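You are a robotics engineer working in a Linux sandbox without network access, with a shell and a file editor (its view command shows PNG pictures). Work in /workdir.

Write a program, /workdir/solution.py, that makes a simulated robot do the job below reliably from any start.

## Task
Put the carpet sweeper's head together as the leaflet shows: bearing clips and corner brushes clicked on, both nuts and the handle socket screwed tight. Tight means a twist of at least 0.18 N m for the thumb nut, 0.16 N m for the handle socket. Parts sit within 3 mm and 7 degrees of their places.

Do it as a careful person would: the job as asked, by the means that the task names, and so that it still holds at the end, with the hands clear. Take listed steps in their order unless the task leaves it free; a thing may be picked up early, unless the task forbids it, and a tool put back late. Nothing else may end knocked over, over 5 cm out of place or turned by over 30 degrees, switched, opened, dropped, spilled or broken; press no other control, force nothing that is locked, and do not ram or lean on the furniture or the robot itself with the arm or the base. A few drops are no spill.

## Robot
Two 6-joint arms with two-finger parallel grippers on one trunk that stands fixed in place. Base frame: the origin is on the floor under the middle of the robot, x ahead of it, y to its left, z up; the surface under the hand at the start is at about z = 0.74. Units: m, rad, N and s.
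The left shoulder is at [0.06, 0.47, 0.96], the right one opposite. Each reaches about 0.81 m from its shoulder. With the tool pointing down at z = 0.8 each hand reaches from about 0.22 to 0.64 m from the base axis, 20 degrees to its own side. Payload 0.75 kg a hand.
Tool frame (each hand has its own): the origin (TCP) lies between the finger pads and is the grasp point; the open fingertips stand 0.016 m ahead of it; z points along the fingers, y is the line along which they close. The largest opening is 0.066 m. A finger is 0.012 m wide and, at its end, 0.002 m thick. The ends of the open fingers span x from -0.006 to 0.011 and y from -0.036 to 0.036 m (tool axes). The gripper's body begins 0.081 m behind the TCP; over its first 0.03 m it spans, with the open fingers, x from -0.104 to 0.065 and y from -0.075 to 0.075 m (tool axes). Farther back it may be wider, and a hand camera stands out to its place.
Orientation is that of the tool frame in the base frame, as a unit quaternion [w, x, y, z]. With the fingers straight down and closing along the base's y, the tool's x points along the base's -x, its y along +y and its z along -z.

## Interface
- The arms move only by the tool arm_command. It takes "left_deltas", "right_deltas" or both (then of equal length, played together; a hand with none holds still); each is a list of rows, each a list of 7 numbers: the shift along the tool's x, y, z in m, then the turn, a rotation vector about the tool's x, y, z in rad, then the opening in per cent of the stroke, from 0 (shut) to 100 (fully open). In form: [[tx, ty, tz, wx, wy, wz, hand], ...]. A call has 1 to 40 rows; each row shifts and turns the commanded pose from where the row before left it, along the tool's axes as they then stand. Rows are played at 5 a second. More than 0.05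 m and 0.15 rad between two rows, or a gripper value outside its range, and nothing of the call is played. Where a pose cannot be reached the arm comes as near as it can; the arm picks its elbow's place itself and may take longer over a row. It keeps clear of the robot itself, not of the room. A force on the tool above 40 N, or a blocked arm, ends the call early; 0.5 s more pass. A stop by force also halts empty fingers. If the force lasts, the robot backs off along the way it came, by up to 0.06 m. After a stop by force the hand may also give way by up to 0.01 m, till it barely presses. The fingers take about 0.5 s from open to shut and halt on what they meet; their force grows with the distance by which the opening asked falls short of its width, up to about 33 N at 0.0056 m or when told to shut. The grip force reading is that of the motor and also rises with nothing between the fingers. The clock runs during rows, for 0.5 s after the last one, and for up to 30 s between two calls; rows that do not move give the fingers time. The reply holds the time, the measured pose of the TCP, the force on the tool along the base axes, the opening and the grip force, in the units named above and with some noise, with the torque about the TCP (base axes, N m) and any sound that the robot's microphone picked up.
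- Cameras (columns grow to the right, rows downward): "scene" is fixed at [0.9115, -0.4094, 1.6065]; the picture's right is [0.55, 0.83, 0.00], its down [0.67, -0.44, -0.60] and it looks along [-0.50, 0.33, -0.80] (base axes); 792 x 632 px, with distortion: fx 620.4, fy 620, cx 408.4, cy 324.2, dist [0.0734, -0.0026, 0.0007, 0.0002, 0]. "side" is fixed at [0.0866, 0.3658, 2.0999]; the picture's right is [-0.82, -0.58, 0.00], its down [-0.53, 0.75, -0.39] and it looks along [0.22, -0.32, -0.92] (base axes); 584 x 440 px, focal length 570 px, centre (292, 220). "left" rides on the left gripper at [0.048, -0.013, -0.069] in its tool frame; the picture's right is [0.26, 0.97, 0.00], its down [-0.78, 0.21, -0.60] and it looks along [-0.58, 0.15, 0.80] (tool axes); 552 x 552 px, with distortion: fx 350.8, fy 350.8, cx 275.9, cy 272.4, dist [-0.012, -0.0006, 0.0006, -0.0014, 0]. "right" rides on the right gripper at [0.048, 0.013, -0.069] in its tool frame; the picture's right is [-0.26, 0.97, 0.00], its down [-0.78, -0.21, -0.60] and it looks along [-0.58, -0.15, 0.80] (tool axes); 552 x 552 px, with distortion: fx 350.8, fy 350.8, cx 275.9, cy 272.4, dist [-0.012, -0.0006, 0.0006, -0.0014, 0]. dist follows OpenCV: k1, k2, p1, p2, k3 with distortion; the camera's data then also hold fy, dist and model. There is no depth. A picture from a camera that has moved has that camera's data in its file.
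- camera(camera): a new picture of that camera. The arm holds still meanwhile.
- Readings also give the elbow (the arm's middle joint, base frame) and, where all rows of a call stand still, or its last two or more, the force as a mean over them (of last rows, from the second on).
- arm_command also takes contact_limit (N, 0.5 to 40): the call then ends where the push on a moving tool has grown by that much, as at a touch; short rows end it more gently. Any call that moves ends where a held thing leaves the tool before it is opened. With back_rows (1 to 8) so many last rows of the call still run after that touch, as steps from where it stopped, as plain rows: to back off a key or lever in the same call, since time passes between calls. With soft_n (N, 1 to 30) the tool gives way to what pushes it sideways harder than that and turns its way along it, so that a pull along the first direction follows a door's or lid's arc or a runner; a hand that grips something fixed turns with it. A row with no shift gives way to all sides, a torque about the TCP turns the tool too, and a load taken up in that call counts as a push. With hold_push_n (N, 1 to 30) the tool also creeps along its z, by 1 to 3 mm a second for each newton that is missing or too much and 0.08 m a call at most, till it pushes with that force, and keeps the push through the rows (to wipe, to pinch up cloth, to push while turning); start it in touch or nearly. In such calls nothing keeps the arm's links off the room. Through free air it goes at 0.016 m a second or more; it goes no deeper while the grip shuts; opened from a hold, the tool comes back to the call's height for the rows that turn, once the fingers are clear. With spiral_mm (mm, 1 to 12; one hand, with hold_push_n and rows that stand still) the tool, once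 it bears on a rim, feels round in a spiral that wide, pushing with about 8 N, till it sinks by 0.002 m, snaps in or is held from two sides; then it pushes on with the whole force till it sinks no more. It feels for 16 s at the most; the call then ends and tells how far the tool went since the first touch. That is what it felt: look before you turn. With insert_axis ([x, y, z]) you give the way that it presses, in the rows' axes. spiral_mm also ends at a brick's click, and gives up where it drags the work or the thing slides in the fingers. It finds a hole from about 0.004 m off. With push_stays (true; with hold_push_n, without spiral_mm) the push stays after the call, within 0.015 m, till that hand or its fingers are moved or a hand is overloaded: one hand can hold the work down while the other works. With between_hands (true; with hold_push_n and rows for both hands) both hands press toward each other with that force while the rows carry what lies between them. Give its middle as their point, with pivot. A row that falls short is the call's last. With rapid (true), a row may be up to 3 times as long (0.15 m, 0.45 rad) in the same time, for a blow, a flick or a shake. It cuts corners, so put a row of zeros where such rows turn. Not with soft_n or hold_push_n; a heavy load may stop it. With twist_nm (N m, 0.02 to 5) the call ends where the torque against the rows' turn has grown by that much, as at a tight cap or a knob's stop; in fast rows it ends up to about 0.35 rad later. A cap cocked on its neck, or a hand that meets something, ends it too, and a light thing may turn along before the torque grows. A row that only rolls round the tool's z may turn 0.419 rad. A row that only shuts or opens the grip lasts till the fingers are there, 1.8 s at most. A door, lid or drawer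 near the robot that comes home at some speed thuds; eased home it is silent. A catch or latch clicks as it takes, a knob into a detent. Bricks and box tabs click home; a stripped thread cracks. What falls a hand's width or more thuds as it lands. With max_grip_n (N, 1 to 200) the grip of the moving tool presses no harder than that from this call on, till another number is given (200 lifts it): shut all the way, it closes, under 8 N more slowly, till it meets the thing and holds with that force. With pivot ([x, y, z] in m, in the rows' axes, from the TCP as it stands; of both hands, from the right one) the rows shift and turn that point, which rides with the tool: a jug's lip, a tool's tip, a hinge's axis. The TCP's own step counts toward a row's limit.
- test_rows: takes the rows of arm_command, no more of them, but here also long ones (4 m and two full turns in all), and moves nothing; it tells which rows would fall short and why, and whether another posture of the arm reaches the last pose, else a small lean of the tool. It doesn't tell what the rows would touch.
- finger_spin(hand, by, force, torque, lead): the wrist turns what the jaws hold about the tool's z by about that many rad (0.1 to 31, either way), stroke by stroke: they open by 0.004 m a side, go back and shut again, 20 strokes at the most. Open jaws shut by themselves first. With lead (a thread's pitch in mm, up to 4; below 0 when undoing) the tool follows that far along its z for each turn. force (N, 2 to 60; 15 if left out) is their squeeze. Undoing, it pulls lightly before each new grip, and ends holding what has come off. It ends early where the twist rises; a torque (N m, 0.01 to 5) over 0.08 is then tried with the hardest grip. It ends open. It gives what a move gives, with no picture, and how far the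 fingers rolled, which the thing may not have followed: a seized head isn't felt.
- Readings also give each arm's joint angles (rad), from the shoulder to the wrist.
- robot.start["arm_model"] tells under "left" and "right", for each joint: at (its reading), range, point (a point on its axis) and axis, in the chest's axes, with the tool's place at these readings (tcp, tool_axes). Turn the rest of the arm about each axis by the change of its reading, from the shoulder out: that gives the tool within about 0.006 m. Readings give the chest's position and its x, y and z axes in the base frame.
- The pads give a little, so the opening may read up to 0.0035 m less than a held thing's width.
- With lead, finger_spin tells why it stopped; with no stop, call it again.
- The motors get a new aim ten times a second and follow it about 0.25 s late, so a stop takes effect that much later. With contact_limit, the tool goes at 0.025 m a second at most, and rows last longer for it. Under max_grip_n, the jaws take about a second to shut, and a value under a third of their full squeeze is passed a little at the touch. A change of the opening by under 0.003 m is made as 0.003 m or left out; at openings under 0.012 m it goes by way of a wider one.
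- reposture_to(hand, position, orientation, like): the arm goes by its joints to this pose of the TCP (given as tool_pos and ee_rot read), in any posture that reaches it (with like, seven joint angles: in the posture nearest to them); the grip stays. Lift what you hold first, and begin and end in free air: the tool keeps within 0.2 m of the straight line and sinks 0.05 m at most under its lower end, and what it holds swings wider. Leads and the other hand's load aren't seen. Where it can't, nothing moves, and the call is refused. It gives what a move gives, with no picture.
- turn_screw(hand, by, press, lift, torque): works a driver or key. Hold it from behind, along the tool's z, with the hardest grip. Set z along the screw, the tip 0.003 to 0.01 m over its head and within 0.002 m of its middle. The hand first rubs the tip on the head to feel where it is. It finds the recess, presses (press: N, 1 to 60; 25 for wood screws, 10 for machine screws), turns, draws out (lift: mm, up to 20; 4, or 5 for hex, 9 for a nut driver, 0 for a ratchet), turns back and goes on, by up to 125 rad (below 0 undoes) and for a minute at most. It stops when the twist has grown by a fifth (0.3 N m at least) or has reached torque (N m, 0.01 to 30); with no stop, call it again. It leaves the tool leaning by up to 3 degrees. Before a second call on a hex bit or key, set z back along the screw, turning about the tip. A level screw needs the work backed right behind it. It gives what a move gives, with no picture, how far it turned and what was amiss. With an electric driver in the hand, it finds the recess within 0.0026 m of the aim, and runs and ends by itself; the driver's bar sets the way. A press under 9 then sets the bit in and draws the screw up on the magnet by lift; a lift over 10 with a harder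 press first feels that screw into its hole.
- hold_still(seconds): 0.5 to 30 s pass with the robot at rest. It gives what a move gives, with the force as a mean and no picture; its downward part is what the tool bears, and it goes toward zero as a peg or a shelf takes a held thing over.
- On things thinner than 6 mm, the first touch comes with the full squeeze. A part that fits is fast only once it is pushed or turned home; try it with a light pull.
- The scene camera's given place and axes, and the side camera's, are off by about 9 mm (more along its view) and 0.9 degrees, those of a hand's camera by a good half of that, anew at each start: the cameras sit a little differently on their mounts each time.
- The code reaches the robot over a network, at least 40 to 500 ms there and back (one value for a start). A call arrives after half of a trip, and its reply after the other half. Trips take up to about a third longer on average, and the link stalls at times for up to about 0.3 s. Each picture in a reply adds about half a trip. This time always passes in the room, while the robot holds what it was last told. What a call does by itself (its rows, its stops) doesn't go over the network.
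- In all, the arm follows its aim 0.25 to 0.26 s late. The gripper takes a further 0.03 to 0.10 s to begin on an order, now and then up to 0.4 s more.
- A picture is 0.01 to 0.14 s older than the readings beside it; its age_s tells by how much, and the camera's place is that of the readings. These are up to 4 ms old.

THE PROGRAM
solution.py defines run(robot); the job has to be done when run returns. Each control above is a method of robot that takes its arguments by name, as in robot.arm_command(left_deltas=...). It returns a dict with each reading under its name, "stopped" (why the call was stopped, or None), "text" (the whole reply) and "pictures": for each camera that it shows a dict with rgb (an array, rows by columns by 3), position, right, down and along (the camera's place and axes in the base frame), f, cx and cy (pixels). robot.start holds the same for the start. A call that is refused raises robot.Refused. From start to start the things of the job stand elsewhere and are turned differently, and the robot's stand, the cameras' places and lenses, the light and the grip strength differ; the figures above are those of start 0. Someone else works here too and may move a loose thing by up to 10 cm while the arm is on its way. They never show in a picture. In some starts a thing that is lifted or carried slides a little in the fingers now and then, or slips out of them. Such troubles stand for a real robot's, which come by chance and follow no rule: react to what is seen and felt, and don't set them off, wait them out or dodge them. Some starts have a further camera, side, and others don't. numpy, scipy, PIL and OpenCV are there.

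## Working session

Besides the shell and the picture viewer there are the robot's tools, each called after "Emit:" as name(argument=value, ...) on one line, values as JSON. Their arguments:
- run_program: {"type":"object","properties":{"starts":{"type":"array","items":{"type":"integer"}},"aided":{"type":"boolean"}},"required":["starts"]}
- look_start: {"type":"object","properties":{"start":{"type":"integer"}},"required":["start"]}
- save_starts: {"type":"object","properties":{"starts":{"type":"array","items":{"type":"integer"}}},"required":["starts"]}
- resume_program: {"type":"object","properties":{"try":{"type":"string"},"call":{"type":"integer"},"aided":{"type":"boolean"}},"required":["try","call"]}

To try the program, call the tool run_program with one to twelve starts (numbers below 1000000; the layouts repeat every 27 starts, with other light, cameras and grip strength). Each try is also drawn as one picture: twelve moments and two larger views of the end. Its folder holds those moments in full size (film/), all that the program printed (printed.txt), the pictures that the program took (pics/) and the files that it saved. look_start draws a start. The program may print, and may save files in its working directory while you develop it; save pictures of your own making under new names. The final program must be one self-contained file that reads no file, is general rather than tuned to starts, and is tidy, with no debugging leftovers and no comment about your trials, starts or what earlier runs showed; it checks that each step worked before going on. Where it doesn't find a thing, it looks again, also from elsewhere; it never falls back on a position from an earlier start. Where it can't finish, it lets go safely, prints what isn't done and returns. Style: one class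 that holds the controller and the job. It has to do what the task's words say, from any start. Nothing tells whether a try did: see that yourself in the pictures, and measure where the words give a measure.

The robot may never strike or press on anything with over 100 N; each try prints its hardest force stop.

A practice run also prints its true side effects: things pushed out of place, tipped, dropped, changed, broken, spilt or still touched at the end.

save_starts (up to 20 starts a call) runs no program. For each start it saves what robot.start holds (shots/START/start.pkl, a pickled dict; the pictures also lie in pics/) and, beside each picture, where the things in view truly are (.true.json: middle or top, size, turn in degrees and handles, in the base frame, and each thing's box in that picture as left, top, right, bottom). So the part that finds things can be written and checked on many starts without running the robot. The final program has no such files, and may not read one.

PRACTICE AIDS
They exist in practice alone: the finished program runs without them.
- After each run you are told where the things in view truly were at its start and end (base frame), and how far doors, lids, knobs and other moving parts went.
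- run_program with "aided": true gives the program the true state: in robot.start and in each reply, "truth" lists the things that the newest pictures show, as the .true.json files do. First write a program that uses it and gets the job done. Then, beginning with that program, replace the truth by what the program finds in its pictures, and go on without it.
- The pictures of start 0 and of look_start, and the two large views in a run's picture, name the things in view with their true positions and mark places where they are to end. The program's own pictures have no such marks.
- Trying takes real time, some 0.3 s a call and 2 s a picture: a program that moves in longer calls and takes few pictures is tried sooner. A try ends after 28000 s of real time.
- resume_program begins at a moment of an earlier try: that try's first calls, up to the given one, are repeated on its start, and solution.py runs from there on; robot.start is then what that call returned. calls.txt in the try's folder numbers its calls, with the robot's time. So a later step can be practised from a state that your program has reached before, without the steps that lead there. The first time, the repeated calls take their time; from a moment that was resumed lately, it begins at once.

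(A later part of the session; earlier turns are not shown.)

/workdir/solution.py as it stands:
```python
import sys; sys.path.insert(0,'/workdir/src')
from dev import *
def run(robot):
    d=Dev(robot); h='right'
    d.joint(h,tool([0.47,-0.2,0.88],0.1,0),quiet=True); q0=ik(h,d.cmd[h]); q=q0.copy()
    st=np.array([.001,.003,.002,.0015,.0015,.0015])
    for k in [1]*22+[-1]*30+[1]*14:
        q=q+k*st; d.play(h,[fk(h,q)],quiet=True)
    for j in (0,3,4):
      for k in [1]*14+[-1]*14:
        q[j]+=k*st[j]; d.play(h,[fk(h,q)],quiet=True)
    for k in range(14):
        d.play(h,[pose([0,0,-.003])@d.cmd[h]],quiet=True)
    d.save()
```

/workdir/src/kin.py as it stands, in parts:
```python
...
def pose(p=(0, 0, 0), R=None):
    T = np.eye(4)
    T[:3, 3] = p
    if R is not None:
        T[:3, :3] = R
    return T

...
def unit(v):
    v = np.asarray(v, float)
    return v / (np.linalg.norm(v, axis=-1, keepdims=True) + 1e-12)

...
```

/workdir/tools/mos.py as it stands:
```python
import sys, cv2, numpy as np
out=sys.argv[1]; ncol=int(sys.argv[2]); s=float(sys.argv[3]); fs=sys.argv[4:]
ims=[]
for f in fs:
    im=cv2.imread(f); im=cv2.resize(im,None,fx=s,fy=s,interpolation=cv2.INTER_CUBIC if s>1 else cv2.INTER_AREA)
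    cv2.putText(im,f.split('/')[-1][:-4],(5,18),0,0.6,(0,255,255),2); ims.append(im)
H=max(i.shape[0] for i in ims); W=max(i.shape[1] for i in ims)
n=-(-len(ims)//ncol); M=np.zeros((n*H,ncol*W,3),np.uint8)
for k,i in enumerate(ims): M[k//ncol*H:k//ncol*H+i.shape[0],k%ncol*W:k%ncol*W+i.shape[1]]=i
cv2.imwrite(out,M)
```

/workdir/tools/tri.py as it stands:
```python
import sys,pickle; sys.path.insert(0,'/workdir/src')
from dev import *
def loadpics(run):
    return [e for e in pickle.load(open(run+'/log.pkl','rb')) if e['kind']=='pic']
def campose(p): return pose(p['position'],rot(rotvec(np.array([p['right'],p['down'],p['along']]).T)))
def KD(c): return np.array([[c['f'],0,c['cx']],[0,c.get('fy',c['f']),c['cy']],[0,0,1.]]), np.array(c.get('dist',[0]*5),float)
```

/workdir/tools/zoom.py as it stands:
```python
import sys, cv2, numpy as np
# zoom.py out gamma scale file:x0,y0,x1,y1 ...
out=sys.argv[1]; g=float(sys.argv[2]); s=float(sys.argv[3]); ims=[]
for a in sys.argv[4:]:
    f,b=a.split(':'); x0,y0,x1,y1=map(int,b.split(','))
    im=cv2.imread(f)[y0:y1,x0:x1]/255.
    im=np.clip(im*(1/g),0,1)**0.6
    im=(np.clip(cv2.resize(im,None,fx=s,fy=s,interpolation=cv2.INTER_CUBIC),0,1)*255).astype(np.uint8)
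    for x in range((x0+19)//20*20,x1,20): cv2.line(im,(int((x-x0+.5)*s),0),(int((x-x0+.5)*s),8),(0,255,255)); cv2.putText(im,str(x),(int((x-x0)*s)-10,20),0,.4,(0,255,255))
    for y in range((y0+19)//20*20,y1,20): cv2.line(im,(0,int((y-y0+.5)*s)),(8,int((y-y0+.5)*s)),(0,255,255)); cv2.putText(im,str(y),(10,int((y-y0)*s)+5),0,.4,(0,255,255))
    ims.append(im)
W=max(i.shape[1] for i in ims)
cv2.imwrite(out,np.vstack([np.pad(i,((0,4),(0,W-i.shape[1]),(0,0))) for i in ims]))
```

View /workdir/v/a.png

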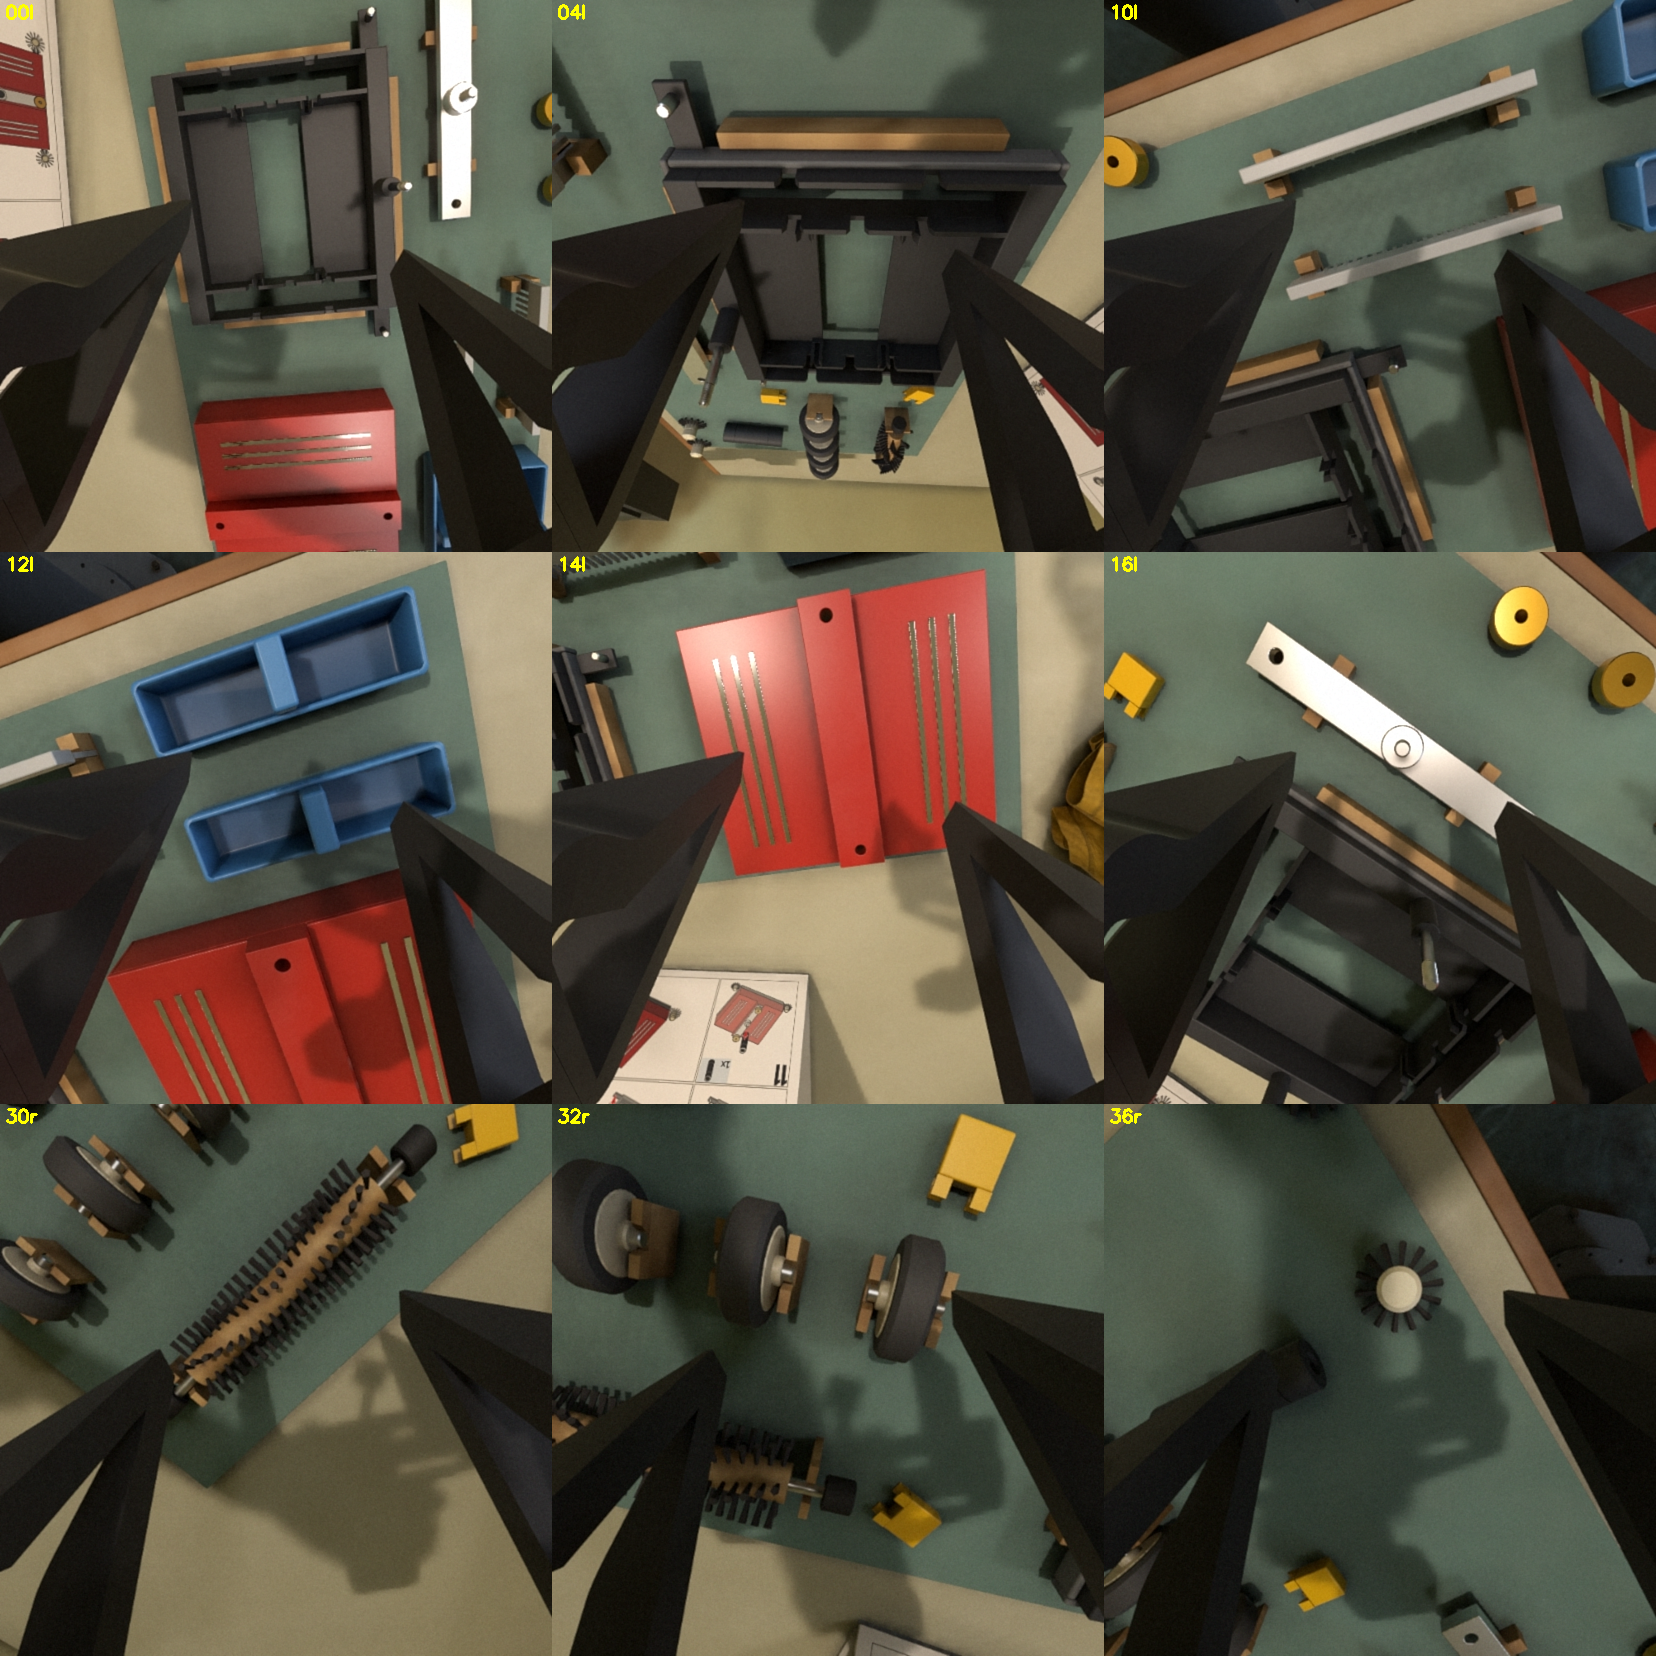

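```bash
cd /workdir; ls runs/004_start0/pics runs/003_start0/pics | head -80; python tools/mos.py v/a.png 6 0.45 runs/004_start0/pics/*.png
```

```text
runs/003_start0/pics:
000_left.json
000_left.png
000_right.json
000_right.png
000_scene.json
000_scene.png
000_side.json
000_side.png
003_right.json
003_right.png

runs/004_start0/pics:
000_left.json
000_left.png
000_right.json
000_right.png
000_scene.json
000_scene.png
000_side.json
000_side.png
003_right.json
003_right.png
006_right.json
006_right.png
008_right.json
008_right.png
010_right.json
010_right.png
013_right.json
013_right.png
015_right.json
015_right.png
017_right.json
017_right.png
020_right.json
020_right.png
022_right.json
022_right.png
024_right.json
024_right.png
```

View /workdir/v/a.png

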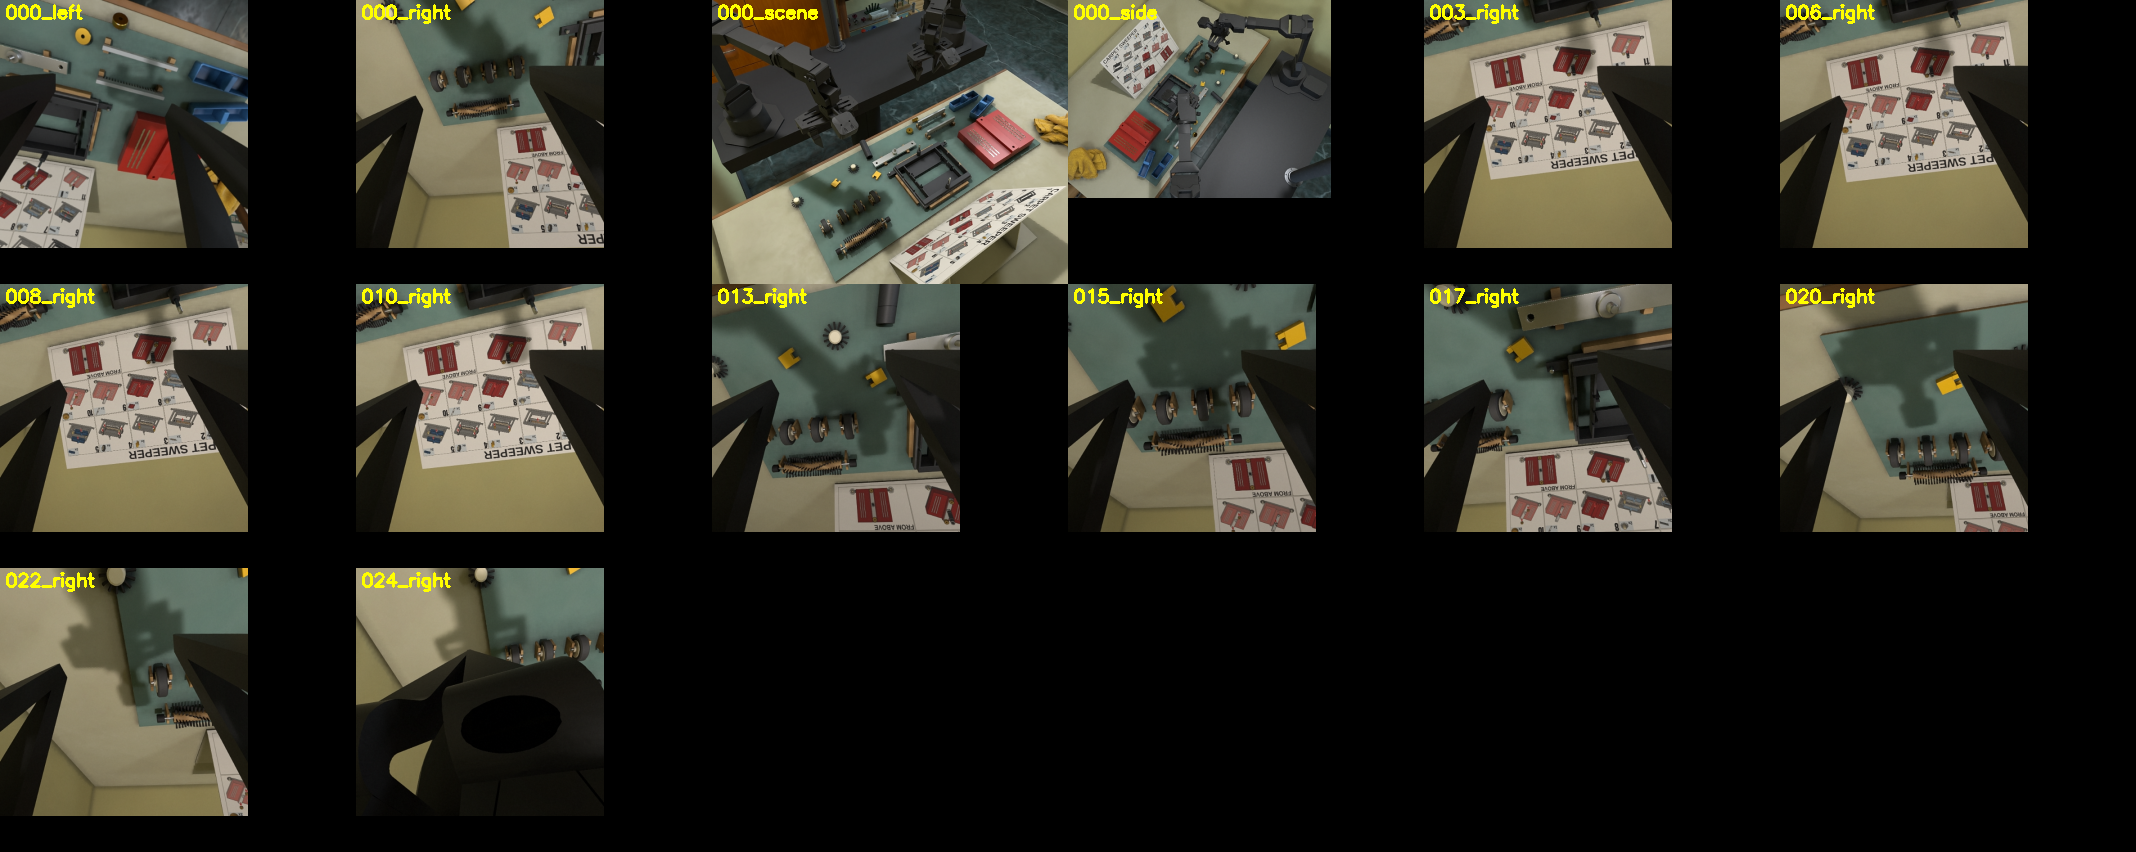

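```bash
cd /workdir; python - <<'E'
import cv2,numpy as np
ims=[cv2.imread(f'runs/005_start3/p/{n}.png') for n in ('18l','19l','37r','38r','39r','40r')]
ims=[cv2.resize(i,None,fx=1,fy=1) for i in ims]
cv2.imwrite('v/a.png',np.vstack([np.hstack(ims[:3]),np.hstack(ims[3:])]))
im=cv2.imread('runs/004_start0/pics/008_right.png')[40:420,80:500]
cv2.imwrite('v/b.png',cv2.resize(im[::-1,::-1],None,fx=3.5,fy=3.5,interpolation=cv2.INTER_CUBIC))
E
```

```text
(no output)
```

View /workdir/v/a.png

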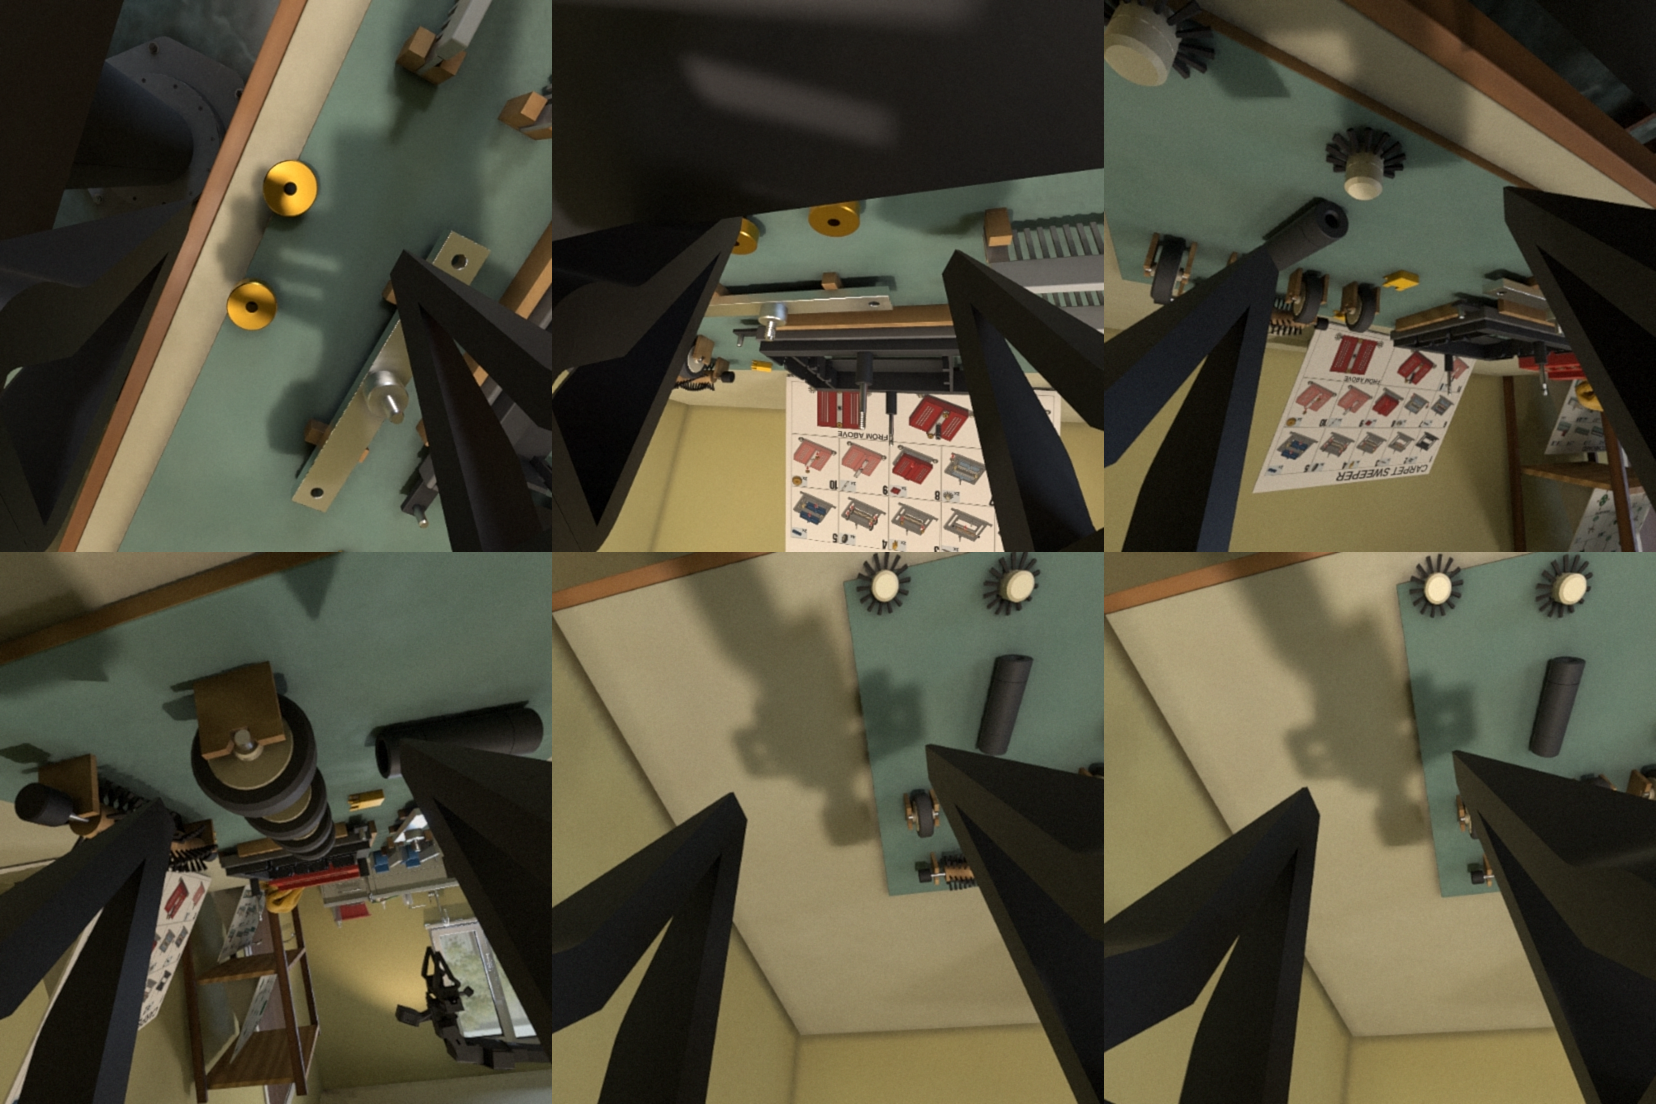

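View /workdir/v/b.png

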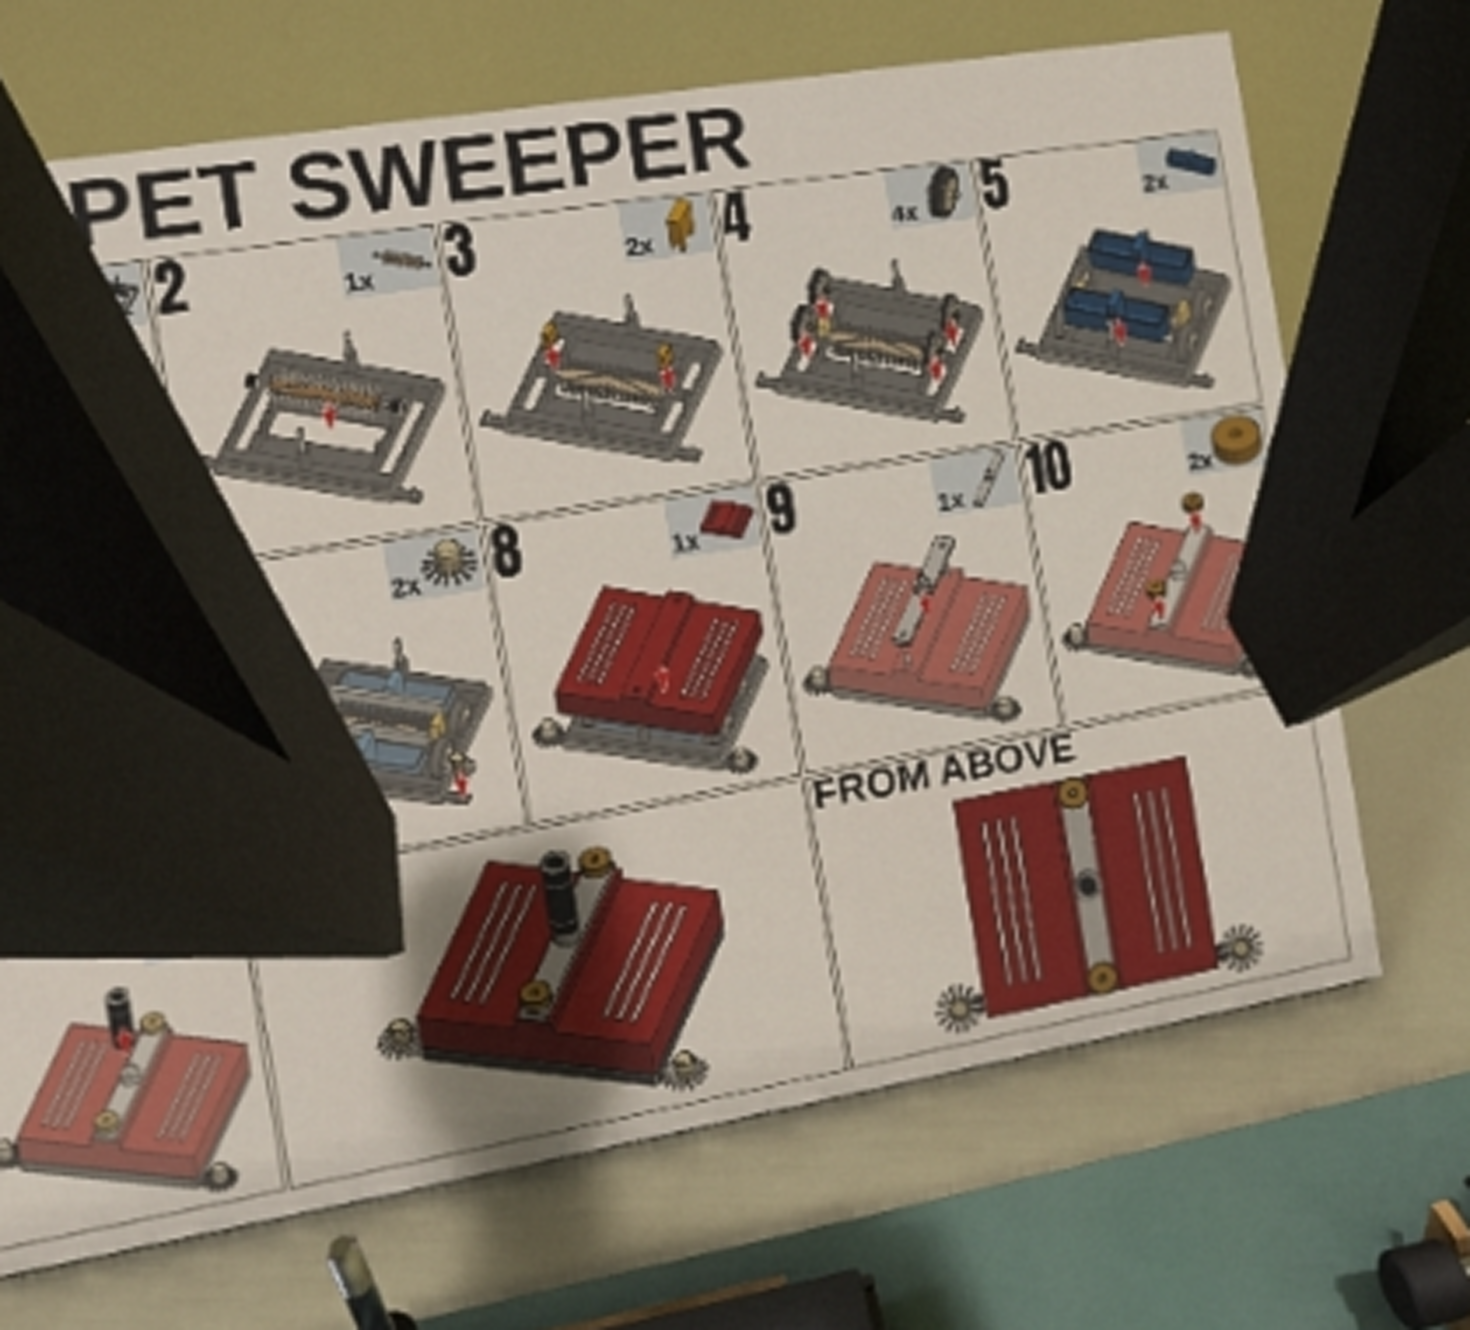

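```bash
cd /workdir
python - <<'E'
import cv2,numpy as np
def g(f):
    im=cv2.imread(f)/255.
    return (np.clip(im*2.2,0,1)**0.6*255).astype(np.uint8)
fs=['00r','02r','03r','04r','06l','08l']
ims=[g(f'runs/010_start3/p/{n}.png') for n in fs]
cv2.imwrite('v/a.png',np.vstack([np.hstack(ims[:3]),np.hstack(ims[3:])]))
fs=['12l','13l','14l','15l','16l','17l']
ims=[g(f'runs/010_start3/p/{n}.png') for n in fs]
cv2.imwrite('v/b.png',np.vstack([np.hstack(ims[:3]),np.hstack(ims[3:])]))
E
cat runs/010_start3/solution.py
```

```text
import sys; sys.path.insert(0,'/workdir/src')
from dev import *
def run(robot):
    t0=time.time()
    d=Dev(robot); rng=np.random.default_rng(1)
    # fingers over a plain background
    for h,s in(('right',-1),('left',1)):
        d.joint(h,tool([0.42,s*0.42,0.92],0,0),quiet=True)
        for g in(100,75,50,25,0,100):
            d.play(h,[d.cmd[h]]*3,g,quiet=True); d.pic(h,'finger')
    # gripper seen by the other hand
    c=np.array([0.33,-0.10,0.93])
    d.joint('left',look_pose('left',c+[0,0,.06],[0,-1,0],0.27,.83),quiet=True)
    for roll in np.arange(-2.0,3.6,0.785):
        T=tool(c,0,roll)
        if reachable('right',T): d.joint('right',T,quiet=True); d.pic('left','gripper')
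    d.joint('left',tool([0.33,0.35,0.95],0,0),quiet=True)
    # reach near the trunk
    for h,s in(('right',-1),):
        for x in(0.19,0.21,0.23,0.26):
            out=[]
            for y in(0.0,.2,.3,.36,.42,.5,.58):
              for head in (0,1.57,-1.57):
                D=inv(d.cmd[h])@tool([x,s*y,0.775],0,head)
                r=robot.test_rows(**{h+'_deltas':[[float(v) for v in[*D[:3,3],*rotvec(D[:3,:3]),50]]]})
                print(x,y,head,r['text'][:170].replace('\n',' | '))
    print(r.keys(),r['text'])
    # friction
    for P,head in(([0.44,-0.2,0.88],0),([0.5,-0.1,0.88],0),([0.28,-0.4,0.88],0)):
        h='right'; d.joint(h,tool(P,0.1,head),quiet=True); q0=ik(h,d.cmd[h]); q=q0.copy()
        for i in range(36):
            q=q0+(q-q0)*.85+rng.normal(size=6)*[.006,.012,.01,.01,.01,.01]*(1 if i%6 else 2)
            n=2 if i%2 else 1
            try: d.play(h,[fk(h,q)]*n,quiet=True)
            except robot.Refused as e: print(e); q=ik(h,d.cmd[h])
            if i%9==0: d.play(h,[fk(h,q)]*4,quiet=True)
    d.save(); print('real',time.time()-t0,t0)
```

View /workdir/v/a.png

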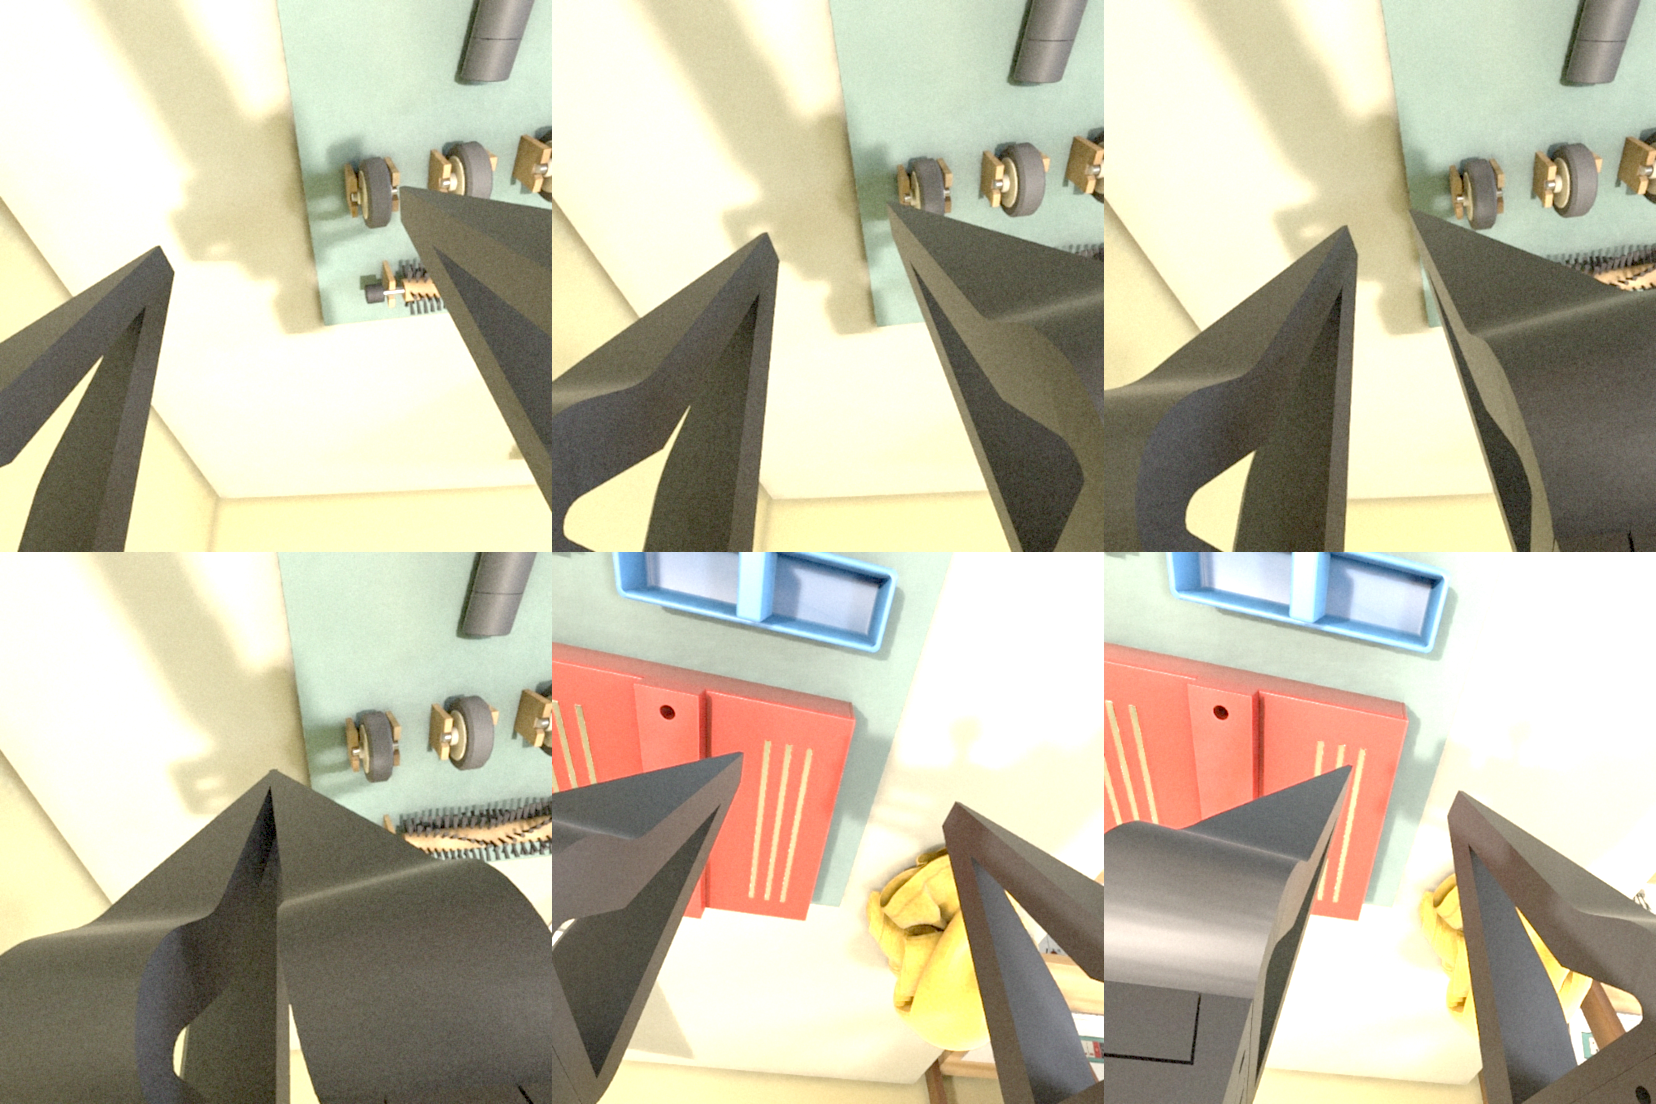

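View /workdir/v/b.png

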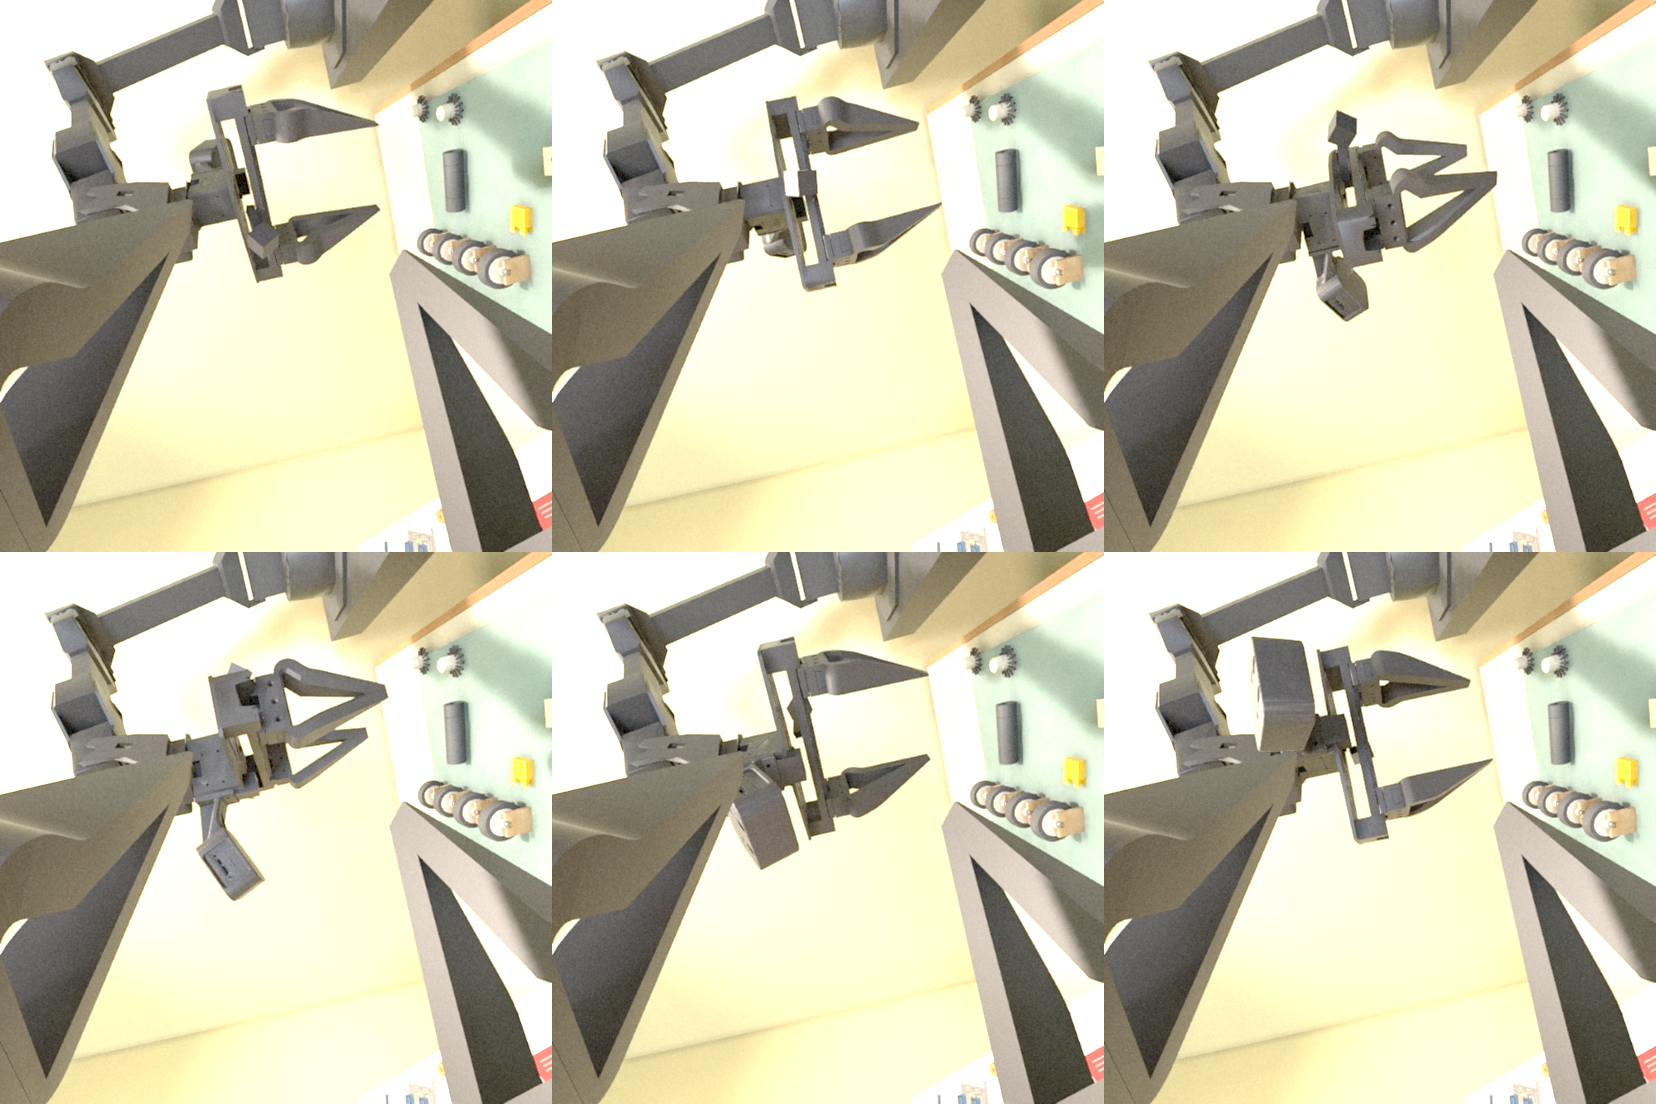

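```bash
cd /workdir; mkdir -p old; cp src/vision.py old/vision0.py; cp -r tools old/tools0
cat > src/shapes.py <<'E'
import itertools
import numpy as np
from scipy.spatial import ConvexHull
from kin import *

MAT, TABLE, DARK, WOOD, YELLOW, BLUE, RED, STEEL, CREAM, BRASS, GREY, ANY = range(12)
BOTH = (-1, 1)


def solid(corners, colour, sharp=True):
    """A convex solid, in mm; only a sharp one shows its edges in a picture."""
    return np.array(corners, float) / 1000, colour, sharp


def box(x, y, z, colour, sharp=True):
    return solid(list(itertools.product(x, y, z)), colour, sharp)


def cylinder(axis, span, radius, colour, at=(0, 0), sharp=True):
    """A cylinder along an axis (0, 1 or 2); at holds its two other coordinates."""
    sides = 12 if radius < 5 else 24
    turn = np.arange(sides) * 2 * np.pi / sides
    ring = np.column_stack([np.cos(turn), np.sin(turn)]) * radius * (1 + 3.3 / sides ** 2) + at
    return solid(np.vstack([np.insert(ring, axis, end, axis=1) for end in span]), colour, sharp)


class Shape:
    """A rigid thing made of convex solids, with points along its edges."""

    def __init__(self, solids, step=0.002):
        planes, edges = [], []
        for i, (corners, _, _) in enumerate(solids):
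            hull = ConvexHull(corners)
            planes.append(np.unique(hull.equations.round(6), axis=0))
            normal = hull.equations[:, :3]
            for (f, k), g in np.ndenumerate(hull.neighbors):
                if f < g and normal[f] @ normal[g] < 0.9999:
                    a, b = corners[np.delete(hull.simplices[f], k)]
                    n = max(1, round(np.linalg.norm(b - a) / step))
                    along = a + (np.arange(n)[:, None] + 0.5) / n * (b - a)
                    edges.append(np.hstack([along, np.tile([*(b - a) / n, *normal[f], *normal[g], i], (n, 1))]))
        self.corners = np.vstack([s[0] for s in solids])
        self.low, self.high = self.corners.min(0), self.corners.max(0)
        self.colour = np.array([s[1] for s in solids])
        self.planes = np.vstack(planes).astype(np.float32)
        self.first = np.cumsum([0] + [len(p) for p in planes[:-1]])
        P, tangent, a, b, number = np.hsplit(np.vstack(edges), [3, 6, 9, 12])
        number = number.ravel().astype(int)
        over_a, over_b = (self._filling(P + 2e-4 * unit(d)) for d in (a - b, b - a))
        crease = (a * b).sum(1) < 0.8
        seam = crease & ((over_a < 0) != (over_b < 0)) & (np.maximum(over_a, over_b) == self.colour[number])
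        seam &= self._filling(P + 2e-4 * (a + b)) < 0
        buried = (over_a >= 0) & (over_b >= 0)
        keep = np.array([s[2] for s in solids])[number] & ~seam & ~buried
        self.point, self.tangent, self.crease = P[keep], tangent[keep], crease[keep]
        self.faces = a[keep], b[keep]
        cell = np.unique(np.floor(P[~buried] / 0.003), axis=0, return_index=True)[1]
        self.skin = P[~buried][cell]

    def _outside(self, P):
        """How far each point lies outside of each solid."""
        return np.maximum.reduceat(P.astype(np.float32) @ self.planes[:, :3].T + self.planes[:, 3], self.first, axis=1)

    def _filling(self, P):
        d = self._outside(P)
        return np.where(d.min(1) < 0, self.colour[d.argmin(1)], -1)

    def distance(self, P, most):
        """Least distance of the points from the shape, up to most; negative within it."""
        P = P[np.all((P > self.low - most) & (P < self.high + most), axis=1)]
        return float(self._outside(P).min(initial=most)) if len(P) else most

    def outline(self, eye):
        """Which edge points are on a crease or a rim as seen from eye."""
        a, b = (((eye - self.point) * n).sum(1) > 0 for n in self.faces)
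        return np.flatnonzero((a != b) | (self.crease & a))

    def cast(self, eye, rays, shrink=0.0):
        """For each ray, how many of its lengths away it meets the shape, and the colour there."""
        rays = np.where(np.abs(rays) < 1e-9, 1e-9, rays)
        depth, colour = np.full(len(rays), np.inf), np.full(len(rays), ANY)
        a, b = (self.low - eye) / rays, (self.high - eye) / rays
        near = np.flatnonzero(np.maximum(np.minimum(a, b).max(1), 0) < np.maximum(a, b).min(1))
        height = (self.planes @ [*eye, 1] + shrink).astype(np.float32)
        for k in np.array_split(near, -(-len(near) // 1000)) if len(near) else ():
            fall = rays[k].astype(np.float32) @ -self.planes[:, :3].T + np.float32(1e-12)
            t = height / fall
            enter = np.maximum.reduceat(np.where(fall > 0, t, 0), self.first, axis=1)
            leave = np.minimum.reduceat(np.where(fall < 0, t, 1e6), self.first, axis=1)
            enter[enter >= leave] = np.inf
            depth[k], colour[k] = enter.min(1), self.colour[enter.argmin(1)]
        return depth, colour


class Body:
    """A thing or a camera: its pose, and the covariance of a step from that pose."""

    def __init__(self, T, kind='', shape=None, doubt=None):
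        self.T, self.kind, self.shape, self.doubt = T, kind, shape, doubt
E
python - <<'E'
import sys; sys.path[:0]=['/workdir/tools','/workdir/src']
from tri import *
for run in ('runs/010_start3','runs/010_start4'):
    E=loadpics(run)
    for e in E[:12]: print(e['c'],e['r'][e['c']+'_width'],end='; ')
    print()
    for i in (0,6): print({k:v for k,v in E[i]['pic'].items() if k!='rgb'})
E
python tools/zoom.py v/a.png 0.45 5 runs/010_start3/p/00r.png:100,170,460,330 runs/010_start3/p/03r.png:140,170,400,330
```

```text
right 0.0659; right 0.0499; right 0.033; right 0.017; right 0.0; right 0.0659; left 0.0659; left 0.0499; left 0.033; left 0.017; left 0.0; left 0.0656; 
{'position': array([ 0.3728, -0.4065,  0.9923]), 'right': array([0.2526, 0.9675, 0.012 ]), 'down': array([ 0.7746, -0.2098,  0.5965]), 'along': array([ 0.5797, -0.1413, -0.8024]), 'f': 350.8, 'cx': 275.9, 'cy': 272.4, 'fy': 350.8, 'dist': array([-0.012 , -0.0006,  0.0006, -0.0014,  0.    ]), 'model': 'radial', 'age_s': 0.079}
{'position': array([0.3721, 0.4063, 0.9825]), 'right': array([-0.2562,  0.9666, -0.0014]), 'down': array([0.7921, 0.2108, 0.5729]), 'along': array([ 0.5541,  0.1456, -0.8196]), 'f': 350.8, 'cx': 275.9, 'cy': 272.4, 'fy': 350.8, 'dist': array([-0.012 , -0.0006,  0.0006, -0.0014,  0.    ]), 'model': 'radial', 'age_s': 0.09}
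right 0.066; right 0.0501; right 0.033; right 0.0171; right 0.0; right 0.0657; left 0.066; left 0.0501; left 0.033; left 0.0159; left 0.0; left 0.066; 
{'position': array([ 0.3755, -0.4069,  0.9912]), 'right': array([0.2521, 0.9676, 0.0075]), 'down': array([ 0.7769, -0.207 ,  0.5946]), 'along': array([ 0.577 , -0.1441, -0.804 ]), 'f': 350.8, 'cx': 275.9, 'cy': 272.4, 'fy': 350.8, 'dist': array([-0.012 , -0.0006,  0.0006, -0.0014,  0.    ]), 'model': 'radial', 'age_s': 0.111}
{'position': array([0.3722, 0.4052, 0.9834]), 'right': array([-0.2547,  0.9671, -0.0006]), 'down': array([0.7945, 0.2096, 0.5699]), 'along': array([ 0.5512,  0.1448, -0.8217]), 'f': 350.8, 'cx': 275.9, 'cy': 272.4, 'fy': 350.8, 'dist': array([-0.012 , -0.0006,  0.0006, -0.0014,  0.    ]), 'model': 'radial', 'age_s': 0.111}
```

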